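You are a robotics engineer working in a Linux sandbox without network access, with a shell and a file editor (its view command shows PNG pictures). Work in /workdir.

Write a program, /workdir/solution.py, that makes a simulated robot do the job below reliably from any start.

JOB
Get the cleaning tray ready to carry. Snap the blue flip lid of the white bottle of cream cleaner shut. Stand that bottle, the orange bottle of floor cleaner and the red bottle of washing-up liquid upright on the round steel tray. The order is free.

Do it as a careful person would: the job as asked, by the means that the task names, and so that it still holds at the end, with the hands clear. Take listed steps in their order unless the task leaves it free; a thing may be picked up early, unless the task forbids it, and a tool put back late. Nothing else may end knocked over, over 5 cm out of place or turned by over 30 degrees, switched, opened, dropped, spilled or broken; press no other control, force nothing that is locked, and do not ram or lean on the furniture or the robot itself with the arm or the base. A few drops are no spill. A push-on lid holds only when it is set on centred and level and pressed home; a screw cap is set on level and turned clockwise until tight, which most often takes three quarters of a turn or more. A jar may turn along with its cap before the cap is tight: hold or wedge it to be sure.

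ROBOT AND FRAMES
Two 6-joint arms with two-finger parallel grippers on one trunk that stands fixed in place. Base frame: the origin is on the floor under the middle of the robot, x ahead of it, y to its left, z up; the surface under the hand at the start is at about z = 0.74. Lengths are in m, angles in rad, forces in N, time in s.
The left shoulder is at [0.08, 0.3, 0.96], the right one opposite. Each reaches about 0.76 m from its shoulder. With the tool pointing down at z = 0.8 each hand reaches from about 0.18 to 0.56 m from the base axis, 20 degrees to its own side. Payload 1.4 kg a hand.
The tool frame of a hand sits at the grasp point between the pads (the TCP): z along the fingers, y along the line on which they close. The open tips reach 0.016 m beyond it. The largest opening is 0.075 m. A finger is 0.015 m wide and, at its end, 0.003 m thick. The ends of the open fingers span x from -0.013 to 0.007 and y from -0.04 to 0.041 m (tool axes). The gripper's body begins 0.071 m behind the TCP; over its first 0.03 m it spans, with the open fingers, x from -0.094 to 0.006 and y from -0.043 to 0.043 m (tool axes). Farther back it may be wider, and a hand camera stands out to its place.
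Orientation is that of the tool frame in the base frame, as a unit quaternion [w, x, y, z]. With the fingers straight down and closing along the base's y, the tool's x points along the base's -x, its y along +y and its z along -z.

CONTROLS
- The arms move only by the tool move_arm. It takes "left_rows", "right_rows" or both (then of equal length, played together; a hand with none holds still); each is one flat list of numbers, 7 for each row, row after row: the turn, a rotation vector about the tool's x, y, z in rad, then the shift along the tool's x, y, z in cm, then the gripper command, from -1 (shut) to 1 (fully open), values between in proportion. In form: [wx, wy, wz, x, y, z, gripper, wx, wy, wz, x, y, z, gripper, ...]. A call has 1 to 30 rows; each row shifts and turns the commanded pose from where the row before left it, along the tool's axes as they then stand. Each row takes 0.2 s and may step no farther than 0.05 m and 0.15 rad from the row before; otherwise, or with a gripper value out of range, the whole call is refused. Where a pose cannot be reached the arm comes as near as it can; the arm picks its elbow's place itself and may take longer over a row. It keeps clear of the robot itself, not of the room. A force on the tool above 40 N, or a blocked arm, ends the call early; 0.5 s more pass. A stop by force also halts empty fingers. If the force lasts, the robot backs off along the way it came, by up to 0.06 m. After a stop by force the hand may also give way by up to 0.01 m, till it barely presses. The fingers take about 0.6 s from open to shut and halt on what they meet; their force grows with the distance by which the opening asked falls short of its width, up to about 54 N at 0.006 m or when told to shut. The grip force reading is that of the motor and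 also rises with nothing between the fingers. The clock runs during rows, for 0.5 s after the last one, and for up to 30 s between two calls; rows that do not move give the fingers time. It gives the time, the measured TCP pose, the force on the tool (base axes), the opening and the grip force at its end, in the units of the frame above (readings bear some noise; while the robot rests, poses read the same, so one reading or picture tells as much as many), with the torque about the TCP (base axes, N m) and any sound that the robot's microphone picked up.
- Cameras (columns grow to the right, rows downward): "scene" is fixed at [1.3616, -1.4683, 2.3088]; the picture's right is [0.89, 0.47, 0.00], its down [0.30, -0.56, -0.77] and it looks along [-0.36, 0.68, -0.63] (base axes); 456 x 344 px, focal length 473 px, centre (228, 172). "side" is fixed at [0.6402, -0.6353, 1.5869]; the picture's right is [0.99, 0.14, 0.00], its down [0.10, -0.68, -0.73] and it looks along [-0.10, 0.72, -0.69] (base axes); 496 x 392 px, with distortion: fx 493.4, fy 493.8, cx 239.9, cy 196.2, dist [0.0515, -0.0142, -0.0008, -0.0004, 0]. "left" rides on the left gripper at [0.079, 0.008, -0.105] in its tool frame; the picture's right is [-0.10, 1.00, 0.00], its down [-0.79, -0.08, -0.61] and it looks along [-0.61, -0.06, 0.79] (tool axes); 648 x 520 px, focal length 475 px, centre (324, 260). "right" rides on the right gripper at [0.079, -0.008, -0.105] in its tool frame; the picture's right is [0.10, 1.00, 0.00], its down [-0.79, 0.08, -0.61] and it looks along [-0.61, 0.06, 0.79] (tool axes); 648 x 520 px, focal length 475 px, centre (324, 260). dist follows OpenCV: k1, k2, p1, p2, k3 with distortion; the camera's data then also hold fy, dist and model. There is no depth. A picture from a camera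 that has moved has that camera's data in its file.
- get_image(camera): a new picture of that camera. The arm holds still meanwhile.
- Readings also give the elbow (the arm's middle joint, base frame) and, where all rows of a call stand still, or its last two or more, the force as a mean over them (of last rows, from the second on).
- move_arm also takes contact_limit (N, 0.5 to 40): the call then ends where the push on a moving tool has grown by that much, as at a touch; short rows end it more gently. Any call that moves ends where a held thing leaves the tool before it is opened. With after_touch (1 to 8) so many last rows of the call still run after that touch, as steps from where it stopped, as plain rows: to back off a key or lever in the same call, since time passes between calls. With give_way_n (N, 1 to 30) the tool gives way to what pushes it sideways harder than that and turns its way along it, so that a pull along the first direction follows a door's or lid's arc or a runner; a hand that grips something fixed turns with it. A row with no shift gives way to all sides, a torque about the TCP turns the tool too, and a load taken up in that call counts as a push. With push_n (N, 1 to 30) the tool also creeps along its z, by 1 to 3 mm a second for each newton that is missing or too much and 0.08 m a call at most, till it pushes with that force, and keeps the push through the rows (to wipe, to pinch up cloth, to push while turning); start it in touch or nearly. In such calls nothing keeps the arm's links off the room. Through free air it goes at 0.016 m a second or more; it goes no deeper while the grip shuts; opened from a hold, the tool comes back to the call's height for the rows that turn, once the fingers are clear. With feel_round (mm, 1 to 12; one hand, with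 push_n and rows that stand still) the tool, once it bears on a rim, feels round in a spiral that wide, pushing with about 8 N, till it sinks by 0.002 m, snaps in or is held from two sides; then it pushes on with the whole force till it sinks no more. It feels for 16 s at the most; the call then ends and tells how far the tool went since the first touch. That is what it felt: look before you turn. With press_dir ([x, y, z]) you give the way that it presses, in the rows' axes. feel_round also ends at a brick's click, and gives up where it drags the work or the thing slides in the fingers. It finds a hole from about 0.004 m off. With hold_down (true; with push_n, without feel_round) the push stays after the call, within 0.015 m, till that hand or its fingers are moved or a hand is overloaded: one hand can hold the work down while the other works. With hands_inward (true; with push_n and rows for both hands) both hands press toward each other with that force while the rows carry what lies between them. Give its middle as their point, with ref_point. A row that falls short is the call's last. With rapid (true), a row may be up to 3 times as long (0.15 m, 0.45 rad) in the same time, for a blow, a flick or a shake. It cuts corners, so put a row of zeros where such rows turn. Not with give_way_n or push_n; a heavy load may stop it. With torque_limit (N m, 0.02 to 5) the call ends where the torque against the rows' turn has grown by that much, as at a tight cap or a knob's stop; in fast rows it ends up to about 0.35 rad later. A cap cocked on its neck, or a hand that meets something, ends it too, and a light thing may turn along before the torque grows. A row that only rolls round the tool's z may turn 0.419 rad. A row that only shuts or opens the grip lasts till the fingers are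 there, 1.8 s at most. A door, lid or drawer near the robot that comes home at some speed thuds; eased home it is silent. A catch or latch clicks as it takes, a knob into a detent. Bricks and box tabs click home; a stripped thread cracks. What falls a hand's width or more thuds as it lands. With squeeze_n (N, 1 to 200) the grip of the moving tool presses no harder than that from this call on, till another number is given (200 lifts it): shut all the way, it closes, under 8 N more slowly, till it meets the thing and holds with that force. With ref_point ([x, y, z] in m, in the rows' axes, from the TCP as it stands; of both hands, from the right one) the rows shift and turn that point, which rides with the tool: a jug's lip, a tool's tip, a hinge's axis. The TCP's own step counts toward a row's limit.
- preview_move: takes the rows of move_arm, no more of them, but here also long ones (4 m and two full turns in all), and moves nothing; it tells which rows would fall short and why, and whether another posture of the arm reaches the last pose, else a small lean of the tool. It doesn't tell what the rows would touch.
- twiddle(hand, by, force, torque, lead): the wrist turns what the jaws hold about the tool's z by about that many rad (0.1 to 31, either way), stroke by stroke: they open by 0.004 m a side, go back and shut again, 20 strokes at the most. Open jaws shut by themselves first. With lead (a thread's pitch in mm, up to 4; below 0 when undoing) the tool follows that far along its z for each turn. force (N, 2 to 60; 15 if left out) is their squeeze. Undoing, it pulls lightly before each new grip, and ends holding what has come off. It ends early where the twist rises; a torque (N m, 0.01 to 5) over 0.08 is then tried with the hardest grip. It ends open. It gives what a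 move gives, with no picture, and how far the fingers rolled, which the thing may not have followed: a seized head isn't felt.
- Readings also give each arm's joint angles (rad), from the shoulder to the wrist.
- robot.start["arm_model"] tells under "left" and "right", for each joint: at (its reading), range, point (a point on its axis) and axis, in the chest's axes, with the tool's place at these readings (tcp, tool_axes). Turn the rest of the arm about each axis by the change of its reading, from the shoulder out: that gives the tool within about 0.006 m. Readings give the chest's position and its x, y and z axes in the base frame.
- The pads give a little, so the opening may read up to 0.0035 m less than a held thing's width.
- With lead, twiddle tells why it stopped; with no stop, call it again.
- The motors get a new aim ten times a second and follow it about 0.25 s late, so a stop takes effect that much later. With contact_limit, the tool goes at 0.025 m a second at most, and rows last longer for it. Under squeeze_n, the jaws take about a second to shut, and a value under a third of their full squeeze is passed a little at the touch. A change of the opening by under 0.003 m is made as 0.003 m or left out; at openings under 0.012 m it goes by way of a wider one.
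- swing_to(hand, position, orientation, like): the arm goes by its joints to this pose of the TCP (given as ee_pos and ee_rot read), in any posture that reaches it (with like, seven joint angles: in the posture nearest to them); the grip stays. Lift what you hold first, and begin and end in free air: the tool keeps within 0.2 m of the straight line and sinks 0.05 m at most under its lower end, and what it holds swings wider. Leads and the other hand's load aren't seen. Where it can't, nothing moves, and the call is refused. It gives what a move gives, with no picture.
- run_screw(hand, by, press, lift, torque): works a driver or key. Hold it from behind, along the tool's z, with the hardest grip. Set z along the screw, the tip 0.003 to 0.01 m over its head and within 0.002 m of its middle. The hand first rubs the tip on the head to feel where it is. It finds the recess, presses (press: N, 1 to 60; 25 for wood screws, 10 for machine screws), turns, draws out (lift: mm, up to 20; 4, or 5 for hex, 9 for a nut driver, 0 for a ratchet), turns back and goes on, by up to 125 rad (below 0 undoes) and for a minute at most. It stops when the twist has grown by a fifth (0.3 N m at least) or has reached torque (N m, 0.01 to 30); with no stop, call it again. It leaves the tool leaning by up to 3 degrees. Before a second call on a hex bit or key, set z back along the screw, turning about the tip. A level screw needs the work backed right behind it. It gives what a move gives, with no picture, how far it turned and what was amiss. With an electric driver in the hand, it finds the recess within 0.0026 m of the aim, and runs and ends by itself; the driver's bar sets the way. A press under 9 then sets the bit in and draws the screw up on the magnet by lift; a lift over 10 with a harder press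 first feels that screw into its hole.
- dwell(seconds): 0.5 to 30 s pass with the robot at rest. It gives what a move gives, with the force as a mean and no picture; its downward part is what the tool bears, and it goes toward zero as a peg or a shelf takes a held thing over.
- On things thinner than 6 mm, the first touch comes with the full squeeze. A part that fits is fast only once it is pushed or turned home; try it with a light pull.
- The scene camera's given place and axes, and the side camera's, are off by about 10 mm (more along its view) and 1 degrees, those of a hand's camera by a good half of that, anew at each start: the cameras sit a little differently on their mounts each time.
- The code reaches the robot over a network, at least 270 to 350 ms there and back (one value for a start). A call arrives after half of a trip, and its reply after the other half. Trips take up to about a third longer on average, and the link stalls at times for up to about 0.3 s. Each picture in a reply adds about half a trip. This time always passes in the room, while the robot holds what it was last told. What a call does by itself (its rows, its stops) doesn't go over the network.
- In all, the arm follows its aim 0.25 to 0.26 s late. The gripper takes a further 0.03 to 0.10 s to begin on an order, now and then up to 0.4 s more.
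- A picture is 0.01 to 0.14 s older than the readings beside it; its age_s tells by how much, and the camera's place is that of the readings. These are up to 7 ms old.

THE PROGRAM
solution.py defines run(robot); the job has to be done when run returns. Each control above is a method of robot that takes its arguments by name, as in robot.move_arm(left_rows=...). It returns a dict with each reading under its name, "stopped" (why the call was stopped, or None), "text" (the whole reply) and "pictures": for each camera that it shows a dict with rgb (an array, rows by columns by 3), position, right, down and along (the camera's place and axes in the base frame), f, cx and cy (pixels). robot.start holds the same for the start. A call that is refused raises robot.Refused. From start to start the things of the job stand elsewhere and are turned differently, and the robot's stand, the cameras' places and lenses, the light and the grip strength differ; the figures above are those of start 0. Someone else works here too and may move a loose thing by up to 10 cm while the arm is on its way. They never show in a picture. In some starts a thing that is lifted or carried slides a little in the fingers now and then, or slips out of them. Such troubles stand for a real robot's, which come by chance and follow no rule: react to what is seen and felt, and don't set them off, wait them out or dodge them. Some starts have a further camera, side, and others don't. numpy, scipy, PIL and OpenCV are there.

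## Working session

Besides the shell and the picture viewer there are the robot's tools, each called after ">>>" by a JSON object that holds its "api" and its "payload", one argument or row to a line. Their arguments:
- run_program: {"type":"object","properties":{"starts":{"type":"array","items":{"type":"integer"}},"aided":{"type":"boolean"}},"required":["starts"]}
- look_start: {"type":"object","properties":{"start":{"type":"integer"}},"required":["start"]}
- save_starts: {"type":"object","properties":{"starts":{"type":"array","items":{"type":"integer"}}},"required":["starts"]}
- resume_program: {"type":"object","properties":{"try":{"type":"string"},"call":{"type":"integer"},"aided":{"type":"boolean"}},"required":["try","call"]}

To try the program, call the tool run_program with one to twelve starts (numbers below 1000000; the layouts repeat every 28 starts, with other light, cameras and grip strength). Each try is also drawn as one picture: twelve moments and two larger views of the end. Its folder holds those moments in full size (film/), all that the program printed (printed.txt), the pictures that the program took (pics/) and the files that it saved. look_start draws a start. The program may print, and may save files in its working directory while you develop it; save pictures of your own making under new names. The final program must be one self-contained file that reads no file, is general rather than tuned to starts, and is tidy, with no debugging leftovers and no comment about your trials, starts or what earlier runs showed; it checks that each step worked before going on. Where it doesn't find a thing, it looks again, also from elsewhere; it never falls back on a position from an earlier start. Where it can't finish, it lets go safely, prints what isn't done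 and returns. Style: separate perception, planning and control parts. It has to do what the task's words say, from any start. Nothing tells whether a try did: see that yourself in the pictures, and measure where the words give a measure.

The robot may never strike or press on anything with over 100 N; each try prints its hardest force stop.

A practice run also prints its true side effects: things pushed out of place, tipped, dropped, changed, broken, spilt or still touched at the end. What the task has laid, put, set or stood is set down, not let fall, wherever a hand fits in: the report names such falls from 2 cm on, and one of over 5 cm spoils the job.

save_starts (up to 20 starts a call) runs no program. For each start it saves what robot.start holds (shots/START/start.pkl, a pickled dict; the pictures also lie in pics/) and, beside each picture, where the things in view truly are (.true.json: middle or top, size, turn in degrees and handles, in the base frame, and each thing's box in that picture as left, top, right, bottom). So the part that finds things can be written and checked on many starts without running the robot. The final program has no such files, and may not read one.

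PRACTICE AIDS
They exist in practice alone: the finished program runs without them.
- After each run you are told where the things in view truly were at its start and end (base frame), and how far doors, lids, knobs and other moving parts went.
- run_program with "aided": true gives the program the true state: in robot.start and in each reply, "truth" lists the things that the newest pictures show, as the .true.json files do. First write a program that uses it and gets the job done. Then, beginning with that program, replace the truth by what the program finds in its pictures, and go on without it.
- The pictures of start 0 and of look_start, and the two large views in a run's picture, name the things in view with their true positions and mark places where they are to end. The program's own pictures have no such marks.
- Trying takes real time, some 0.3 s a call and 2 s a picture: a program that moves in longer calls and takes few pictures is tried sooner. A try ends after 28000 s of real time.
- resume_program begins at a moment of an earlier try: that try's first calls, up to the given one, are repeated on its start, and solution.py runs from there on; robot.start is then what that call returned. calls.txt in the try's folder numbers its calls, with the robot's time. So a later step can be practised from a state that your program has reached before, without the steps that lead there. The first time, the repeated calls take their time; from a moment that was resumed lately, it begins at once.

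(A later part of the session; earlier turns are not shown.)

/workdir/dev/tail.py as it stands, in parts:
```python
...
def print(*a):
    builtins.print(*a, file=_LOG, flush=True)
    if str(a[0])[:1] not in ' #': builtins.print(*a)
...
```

>>> {"api": "run_program", "payload": {
  "starts": [420,421,422,423,424,425,426,436,438,440,446,447],
  "aided": false
}}

```text
start 420: the program ran to its end; ended at 504 s after 489 calls; force stops 0; side effects: none; picture: runs/047_start420/film.png
truly, at the start (base frame, m): cream cleaner flip lid middle [0.463, 0.045, 0.964], turned to 110.0 degrees (shut 0.0, open 150.0); cream cleaner middle [0.476, 0.018, 0.843], turned 25.0 degrees; round tray middle [0.67, -0.132, 0.763], turned -62.0 degrees; cleaner bottle middle [0.547, 0.12, 0.864], turned 38.0 degrees; washing-up liquid middle [0.784, 0.207, 0.852], turned 82.0 degrees; lid middle [0.547, 0.12, 0.979], turned 38.0 degrees
truly, at the end (base frame, m): cream cleaner flip lid middle [0.713, -0.106, 0.954], turned to -0.0 degrees (shut 0.0, open 150.0); cream cleaner middle [0.713, -0.105, 0.847], turned -2.0 degrees; round tray middle [0.67, -0.132, 0.763], turned -62.0 degrees; cleaner bottle middle [0.661, -0.179, 0.868], turned -2.0 degrees; washing-up liquid middle [0.625, -0.098, 0.856], turned 51.0 degrees; lid middle [0.661, -0.179, 0.983], turned -2.0 degrees
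truly, parts that move: cream cleaner flip lid turns from 0 (shut) to 150 (open) degrees: 110 at the start, -0 to 110 on the way, -0 at the end
Trouble: the bottle slipped out.
Done.

start 421: the program ran to its end; ended at 612 s after 562 calls; force stops 0; side effects: none; picture: runs/047_start421/film.png
truly, at the start (base frame, m): cream cleaner flip lid middle [0.501, -0.206, 0.964], turned to 110.0 degrees (shut 0.0, open 150.0); cream cleaner middle [0.489, -0.234, 0.843], turned -23.0 degrees; round tray middle [0.805, -0.112, 0.763], turned -56.0 degrees; cleaner bottle middle [0.543, 0.095, 0.864], turned 0.0 degrees; washing-up liquid middle [0.79, 0.233, 0.852], turned 69.0 degrees; lid middle [0.543, 0.095, 0.979], turned 0.0 degrees
truly, at the end (base frame, m): cream cleaner flip lid middle [0.786, -0.109, 0.954], turned to -0.0 degrees (shut 0.0, open 150.0); cream cleaner middle [0.786, -0.109, 0.847], turned 9.0 degrees; round tray middle [0.805, -0.112, 0.763], turned -56.0 degrees; cleaner bottle middle [0.805, -0.171, 0.868], turned -1.0 degrees; washing-up liquid middle [0.777, -0.052, 0.856], turned 25.0 degrees
truly, parts that move: cream cleaner flip lid turns from 0 (shut) to 150 (open) degrees: 110 at the start, -0 to 110 on the way, -0 at the end
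Done.

start 422: the program ran to its end; ended at 470 s after 449 calls; force stops 0; side effects: none; picture: runs/047_start422/film.png
truly, at the start (base frame, m): cream cleaner flip lid middle [0.484, -0.121, 0.964], turned to 110.0 degrees (shut 0.0, open 150.0); cream cleaner middle [0.457, -0.135, 0.843], turned -62.0 degrees; round tray middle [0.812, 0.139, 0.763], turned -149.0 degrees; cleaner bottle middle [0.52, 0.041, 0.864], turned -108.0 degrees; washing-up liquid middle [0.414, 0.237, 0.852], turned -136.0 degrees; lid middle [0.52, 0.041, 0.979], turned -108.0 degrees
truly, at the end (base frame, m): cream cleaner flip lid middle [0.745, 0.153, 0.954], turned to -0.0 degrees (shut 0.0, open 150.0); cream cleaner middle [0.745, 0.153, 0.847], turned -98.0 degrees; round tray middle [0.812, 0.139, 0.763], turned -149.0 degrees; cleaner bottle middle [0.813, 0.177, 0.868], turned -83.0 degrees; washing-up liquid middle [0.786, 0.084, 0.856], turned -180.0 degrees
truly, parts that move: cream cleaner flip lid turns from 0 (shut) to 150 (open) degrees: 110 at the start, 0 to 110 on the way, -0 at the end
Done.

start 423: the program ran to its end; ended at 593 s after 560 calls; force stops 0; side effects: none; picture: runs/047_start423/film.png
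truly, at the start (base frame, m): cream cleaner flip lid middle [0.54, 0.011, 0.964], turned to 110.0 degrees (shut 0.0, open 150.0); cream cleaner middle [0.532, 0.04, 0.843], turned -166.0 degrees; round tray middle [0.757, -0.26, 0.763], turned -58.0 degrees; cleaner bottle middle [0.581, 0.139, 0.864], turned -62.0 degrees; washing-up liquid middle [0.771, 0.192, 0.852], turned -72.0 degrees; lid middle [0.581, 0.139, 0.979], turned -62.0 degrees
truly, at the end (base frame, m): cream cleaner flip lid middle [0.771, -0.199, 0.954], turned to -0.0 degrees (shut 0.0, open 150.0); cream cleaner middle [0.771, -0.199, 0.847], turned 168.0 degrees; round tray middle [0.757, -0.26, 0.763], turned -58.0 degrees; cleaner bottle middle [0.77, -0.295, 0.868], turned -109.0 degrees; washing-up liquid middle [0.699, -0.252, 0.856], turned -95.0 degrees
truly, parts that move: cream cleaner flip lid turns from 0 (shut) to 150 (open) degrees: 110 at the start, 0 to 110 on the way, -0 at the end
Done.

start 424: the simulator could not run this start; take another

start 425: the program ran to its end; ended at 465 s after 461 calls; force stops 0; side effects: none; picture: runs/047_start425/film.png
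truly, at the start (base frame, m): cream cleaner flip lid middle [0.552, -0.272, 0.964], turned to 110.0 degrees (shut 0.0, open 150.0); cream cleaner middle [0.532, -0.249, 0.843], turned -138.0 degrees; round tray middle [0.782, -0.021, 0.763], turned 12.0 degrees; cleaner bottle middle [0.495, -0.043, 0.864], turned -88.0 degrees; washing-up liquid middle [0.592, 0.217, 0.852], turned 178.0 degrees; lid middle [0.495, -0.043, 0.979], turned -88.0 degrees
truly, at the end (base frame, m): cream cleaner flip lid middle [0.774, 0.026, 0.954], turned to -0.0 degrees (shut 0.0, open 150.0); cream cleaner middle [0.774, 0.026, 0.847], turned -79.0 degrees; round tray middle [0.782, -0.021, 0.763], turned 12.0 degrees; cleaner bottle middle [0.782, -0.069, 0.868], turned -148.0 degrees; washing-up liquid middle [0.714, -0.015, 0.856], turned 88.0 degrees
truly, parts that move: cream cleaner flip lid turns from 0 (shut) to 150 (open) degrees: 110 at the start, -0 to 110 on the way, -0 at the end
Done.

start 426: the program ran to its end; ended at 551 s after 527 calls; force stops 0; side effects: none; picture: runs/047_start426/film.png
truly, at the start (base frame, m): cream cleaner flip lid middle [0.699, -0.25, 0.964], turned to 110.0 degrees (shut 0.0, open 150.0); cream cleaner middle [0.67, -0.257, 0.843], turned -78.0 degrees; round tray middle [0.713, 0.1, 0.763], turned 162.0 degrees; cleaner bottle middle [0.467, -0.103, 0.864], turned -43.0 degrees; washing-up liquid middle [0.329, 0.013, 0.852], turned 47.0 degrees; lid middle [0.467, -0.103, 0.979], turned -43.0 degrees
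truly, at the end (base frame, m): cream cleaner flip lid middle [0.753, 0.13, 0.954], turned to -0.0 degrees (shut 0.0, open 150.0); cream cleaner middle [0.753, 0.131, 0.847], turned 11.0 degrees; round tray middle [0.713, 0.1, 0.763], turned 162.0 degrees; cleaner bottle middle [0.719, 0.05, 0.868], turned 4.0 degrees; washing-up liquid middle [0.664, 0.127, 0.856], turned 63.0 degrees; lid middle [0.719, 0.05, 0.983], turned 4.0 degrees
truly, parts that move: cream cleaner flip lid turns from 0 (shut) to 150 (open) degrees: 110 at the start, -0 to 110.1 on the way, -0 at the end
Done.

start 436: the program ran to its end; ended at 475 s after 456 calls; force stops 0; side effects: none; picture: runs/047_start436/film.png
truly, at the start (base frame, m): cream cleaner flip lid middle [0.641, -0.187, 0.964], turned to 110.0 degrees (shut 0.0, open 150.0); cream cleaner middle [0.629, -0.158, 0.843], turned -158.0 degrees; round tray middle [0.79, 0.081, 0.763], turned -137.0 degrees; cleaner bottle middle [0.484, 0.068, 0.864], turned 73.0 degrees; washing-up liquid middle [0.473, 0.24, 0.852], turned -14.0 degrees; lid middle [0.484, 0.068, 0.979], turned 73.0 degrees
truly, at the end (base frame, m): cream cleaner flip lid middle [0.77, 0.032, 0.954], turned to -0.0 degrees (shut 0.0, open 150.0); cream cleaner middle [0.77, 0.032, 0.847], turned -148.0 degrees; round tray middle [0.79, 0.081, 0.763], turned -137.0 degrees; cleaner bottle middle [0.795, 0.122, 0.868], turned 121.0 degrees; washing-up liquid middle [0.726, 0.089, 0.856], turned -96.0 degrees
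truly, parts that move: cream cleaner flip lid turns from 0 (shut) to 150 (open) degrees: 110 at the start, 0 to 110 on the way, -0 at the end
Done.

start 438: the program ran to its end; ended at 463 s after 451 calls; force stops 0; side effects: none; picture: runs/047_start438/film.png
truly, at the start (base frame, m): cream cleaner flip lid middle [0.493, -0.076, 0.964], turned to 110.0 degrees (shut 0.0, open 150.0); cream cleaner middle [0.52, -0.062, 0.843], turned 118.0 degrees; round tray middle [0.788, -0.034, 0.763], turned -75.0 degrees; cleaner bottle middle [0.524, 0.08, 0.864], turned 98.0 degrees; washing-up liquid middle [0.507, 0.21, 0.852], turned 1.0 degrees; lid middle [0.524, 0.08, 0.979], turned 98.0 degrees
truly, at the end (base frame, m): cream cleaner flip lid middle [0.797, -0.083, 0.954], turned to -0.0 degrees (shut 0.0, open 150.0); cream cleaner middle [0.797, -0.083, 0.847], turned 88.0 degrees; round tray middle [0.788, -0.034, 0.763], turned -75.0 degrees; cleaner bottle middle [0.76, 0.012, 0.868], turned 30.0 degrees; washing-up liquid middle [0.732, -0.067, 0.856], turned -53.0 degrees
truly, parts that move: cream cleaner flip lid turns from 0 (shut) to 150 (open) degrees: 110 at the start, -0 to 110 on the way, -0 at the end
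Done.

start 440: the program ran to its end; ended at 593 s after 573 calls; force stops 0; side effects: none; picture: runs/047_start440/film.png
truly, at the start (base frame, m): cream cleaner flip lid middle [0.662, -0.178, 0.964], turned to 110.0 degrees (shut 0.0, open 150.0); cream cleaner middle [0.632, -0.173, 0.843], turned -100.0 degrees; round tray middle [0.666, 0.223, 0.763], turned -27.0 degrees; cleaner bottle middle [0.482, -0.075, 0.864], turned -55.0 degrees; washing-up liquid middle [0.457, 0.085, 0.852], turned -25.0 degrees; lid middle [0.482, -0.075, 0.979], turned -55.0 degrees
truly, at the end (base frame, m): cream cleaner flip lid middle [0.631, 0.269, 0.954], turned to -0.0 degrees (shut 0.0, open 150.0); cream cleaner middle [0.631, 0.269, 0.847], turned 42.0 degrees; round tray middle [0.666, 0.223, 0.763], turned -27.0 degrees; cleaner bottle middle [0.658, 0.177, 0.868], turned -21.0 degrees; washing-up liquid middle [0.712, 0.241, 0.856], turned -8.0 degrees; lid middle [0.658, 0.177, 0.983], turned -21.0 degrees
truly, parts that move: cream cleaner flip lid turns from 0 (shut) to 150 (open) degrees: 110 at the start, -0 to 110.1 on the way, -0 at the end
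Trouble: the bottle slipped out.
Done.

start 446: the program ran to its end; ended at 456 s after 449 calls; force stops 0; side effects: none; picture: runs/047_start446/film.png
truly, at the start (base frame, m): cream cleaner flip lid middle [0.451, 0.019, 0.964], turned to 110.0 degrees (shut 0.0, open 150.0); cream cleaner middle [0.463, 0.047, 0.843], turned 157.0 degrees; round tray middle [0.689, -0.173, 0.763], turned -2.0 degrees; cleaner bottle middle [0.565, 0.111, 0.864], turned 93.0 degrees; washing-up liquid middle [0.626, 0.256, 0.852], turned -82.0 degrees; lid middle [0.565, 0.111, 0.979], turned 93.0 degrees
truly, at the end (base frame, m): cream cleaner flip lid middle [0.733, -0.128, 0.954], turned to -0.0 degrees (shut 0.0, open 150.0); cream cleaner middle [0.733, -0.128, 0.847], turned 139.0 degrees; round tray middle [0.689, -0.173, 0.763], turned -2.0 degrees; cleaner bottle middle [0.681, -0.208, 0.868], turned 44.0 degrees; washing-up liquid middle [0.643, -0.138, 0.856], turned -126.0 degrees; lid middle [0.681, -0.208, 0.983], turned 44.0 degrees
truly, parts that move: cream cleaner flip lid turns from 0 (shut) to 150 (open) degrees: 110 at the start, 0 to 110 on the way, -0 at the end
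Done.

start 447: the program ran to its end; ended at 482 s after 439 calls; force stops 0; side effects: none; picture: runs/047_start447/film.png
truly, at the start (base frame, m): cream cleaner flip lid middle [0.418, -0.304, 0.964], turned to 110.0 degrees (shut 0.0, open 150.0); cream cleaner middle [0.443, -0.321, 0.843], turned 56.0 degrees; round tray middle [0.794, -0.262, 0.763], turned -18.0 degrees; cleaner bottle middle [0.421, -0.153, 0.864], turned -15.0 degrees; washing-up liquid middle [0.583, 0.027, 0.852], turned -129.0 degrees; lid middle [0.421, -0.153, 0.979], turned -15.0 degrees
truly, at the end (base frame, m): cream cleaner flip lid middle [0.725, -0.259, 0.954], turned to 0.0 degrees (shut 0.0, open 150.0); cream cleaner middle [0.724, -0.259, 0.847], turned 86.0 degrees; round tray middle [0.794, -0.262, 0.763], turned -18.0 degrees; cleaner bottle middle [0.784, -0.225, 0.868], turned -59.0 degrees; washing-up liquid middle [0.772, -0.315, 0.856], turned -165.0 degrees
truly, parts that move: cream cleaner flip lid turns from 0 (shut) to 150 (open) degrees: 110 at the start, -0 to 110 on the way, 0 at the end
Done.
```

```bash
cd /workdir && ls runs | grep ^047; ls -la runs/047_start424 2>/dev/null | head; python - <<'EOF'
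from PIL import Image, ImageDraw
import glob
ds=[d for d in sorted(glob.glob('runs/047_*')) if glob.glob(d+'/film.png')]
W=Image.new('RGB',(1600,900))
for k,d in enumerate(ds):
    fs=sorted(glob.glob(d+'/film/*'))
    if k==0:print(fs)
    im=Image.open(d+'/film.png').convert('RGB').crop((960,400,1280,600)).resize((400,250),Image.LANCZOS)
    c=[f for f in fs if f.endswith('.png')]
    im=Image.open(c[-1]).convert('RGB').resize((400,300),Image.LANCZOS)
    ImageDraw.Draw(im).text((4,4),d[-3:],fill='yellow');W.paste(im,(k%4*400,k//4*300))
W.save('v/ends.png')
EOF
```

```text
047_start420
047_start421
047_start422
047_start423
047_start425
047_start426
047_start436
047_start438
047_start440
047_start446
047_start447
['runs/047_start420/film/00_0s.png', 'runs/047_start420/film/01_42s.png', 'runs/047_start420/film/02_97s.png', 'runs/047_start420/film/03_133s.png', 'runs/047_start420/film/04_186s.png', 'runs/047_start420/film/05_243s.png', 'runs/047_start420/film/06_312s.png', 'runs/047_start420/film/07_348s.png', 'runs/047_start420/film/08_382s.png', 'runs/047_start420/film/09_425s.png', 'runs/047_start420/film/10_464s.png', 'runs/047_start420/film/11_504s.png']
```

>>> {"api": "run_program", "payload": {
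  "starts": [452],
  "aided": false
}}

```text
start 452: the program ran to its end; ended at 443 s after 427 calls; force stops 0; side effects: none; picture: runs/048_start452/film.png
truly, at the start (base frame, m): cream cleaner flip lid middle [0.399, 0.338, 0.964], turned to 110.0 degrees (shut 0.0, open 150.0); cream cleaner middle [0.424, 0.356, 0.843], turned 126.0 degrees; round tray middle [0.574, 0.713, 0.763], turned -121.0 degrees; cleaner bottle middle [0.317, 0.603, 0.864], turned 139.0 degrees; washing-up liquid middle [0.294, 0.744, 0.852], turned 55.0 degrees; lid middle [0.317, 0.603, 0.979], turned 139.0 degrees
truly, at the end (base frame, m): cream cleaner flip lid middle [0.564, 0.662, 0.954], turned to -0.0 degrees (shut 0.0, open 150.0); cream cleaner middle [0.564, 0.662, 0.847], turned 154.0 degrees; round tray middle [0.574, 0.713, 0.763], turned -121.0 degrees; cleaner bottle middle [0.626, 0.733, 0.868], turned 103.0 degrees; washing-up liquid middle [0.532, 0.743, 0.856], turned 36.0 degrees; lid middle [0.626, 0.733, 0.983], turned 103.0 degrees
truly, parts that move: cream cleaner flip lid turns from 0 (shut) to 150 (open) degrees: 110 at the start, -0 to 110 on the way, -0 at the end
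Done.
```

View /workdir/v/ends.png

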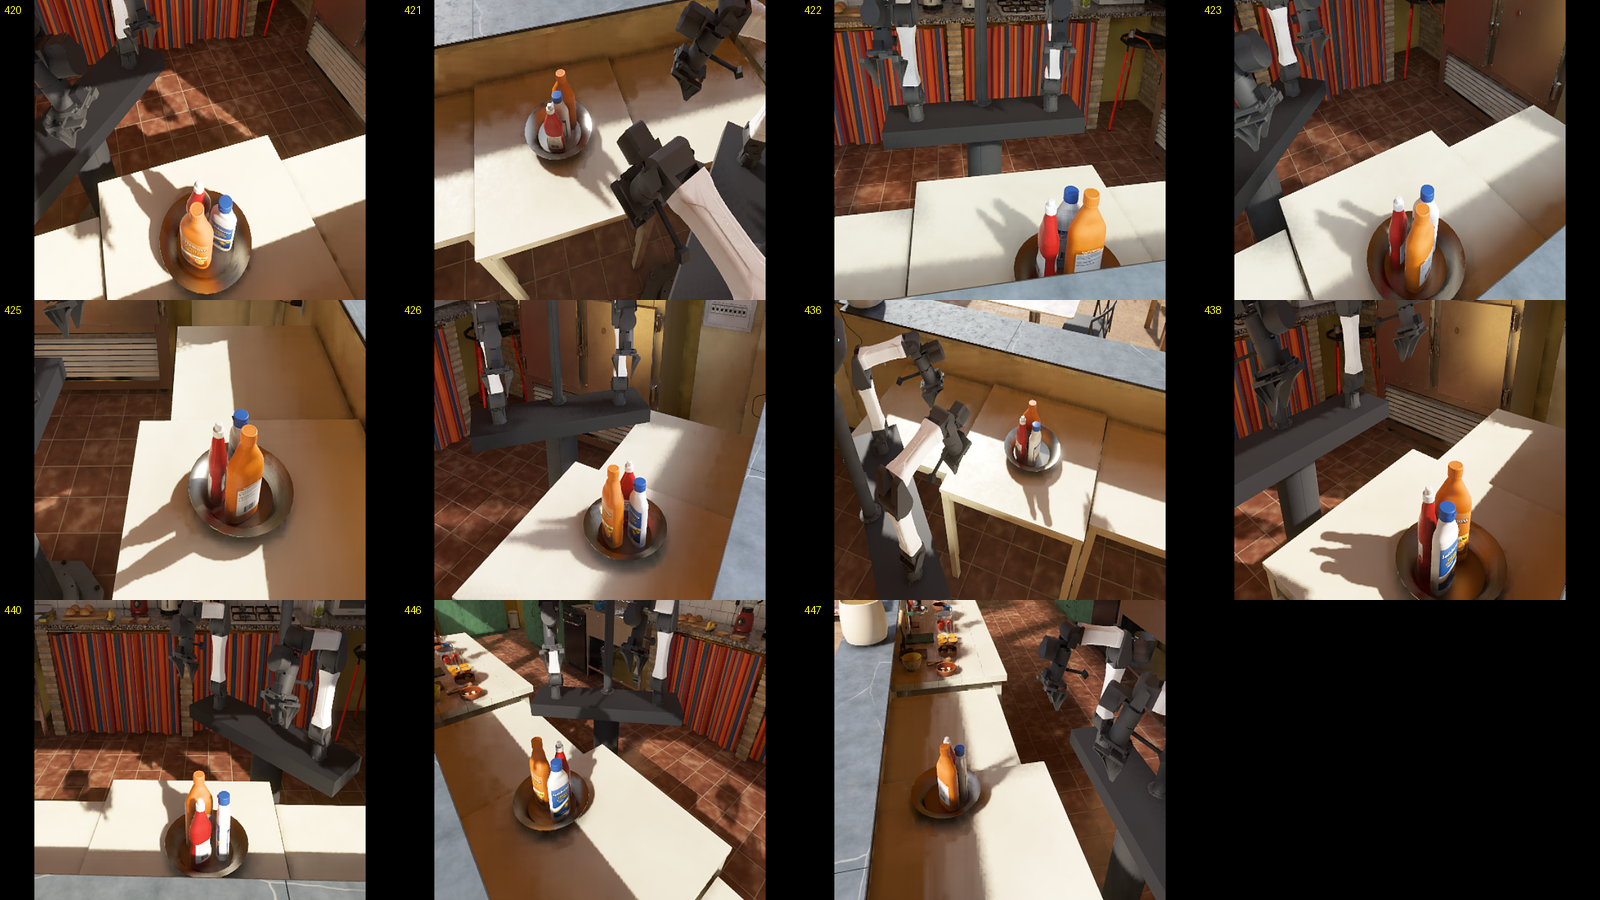

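```bash
cd /workdir && md5sum solution.py runs/047_start420/solution.py runs/048_start452/solution.py; grep -c "pickle\|open(\|truth" solution.py; cp "$(ls runs/048_start452/film/* | tail -1)" v/end452.png
```

```text
7766b94beca01e48f4c395bd2cdd9945  solution.py
7766b94beca01e48f4c395bd2cdd9945  runs/047_start420/solution.py
7766b94beca01e48f4c395bd2cdd9945  runs/048_start452/solution.py
0
```

View /workdir/v/end452.png

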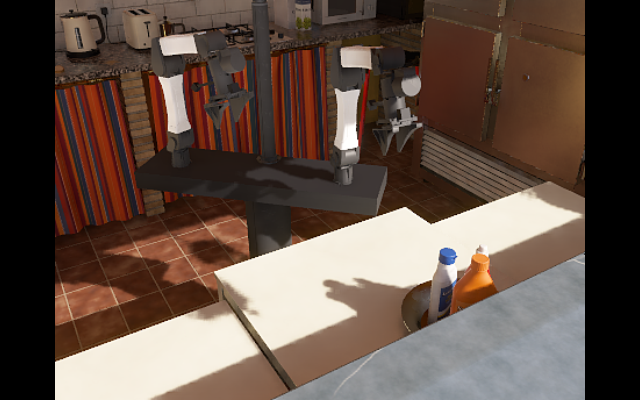

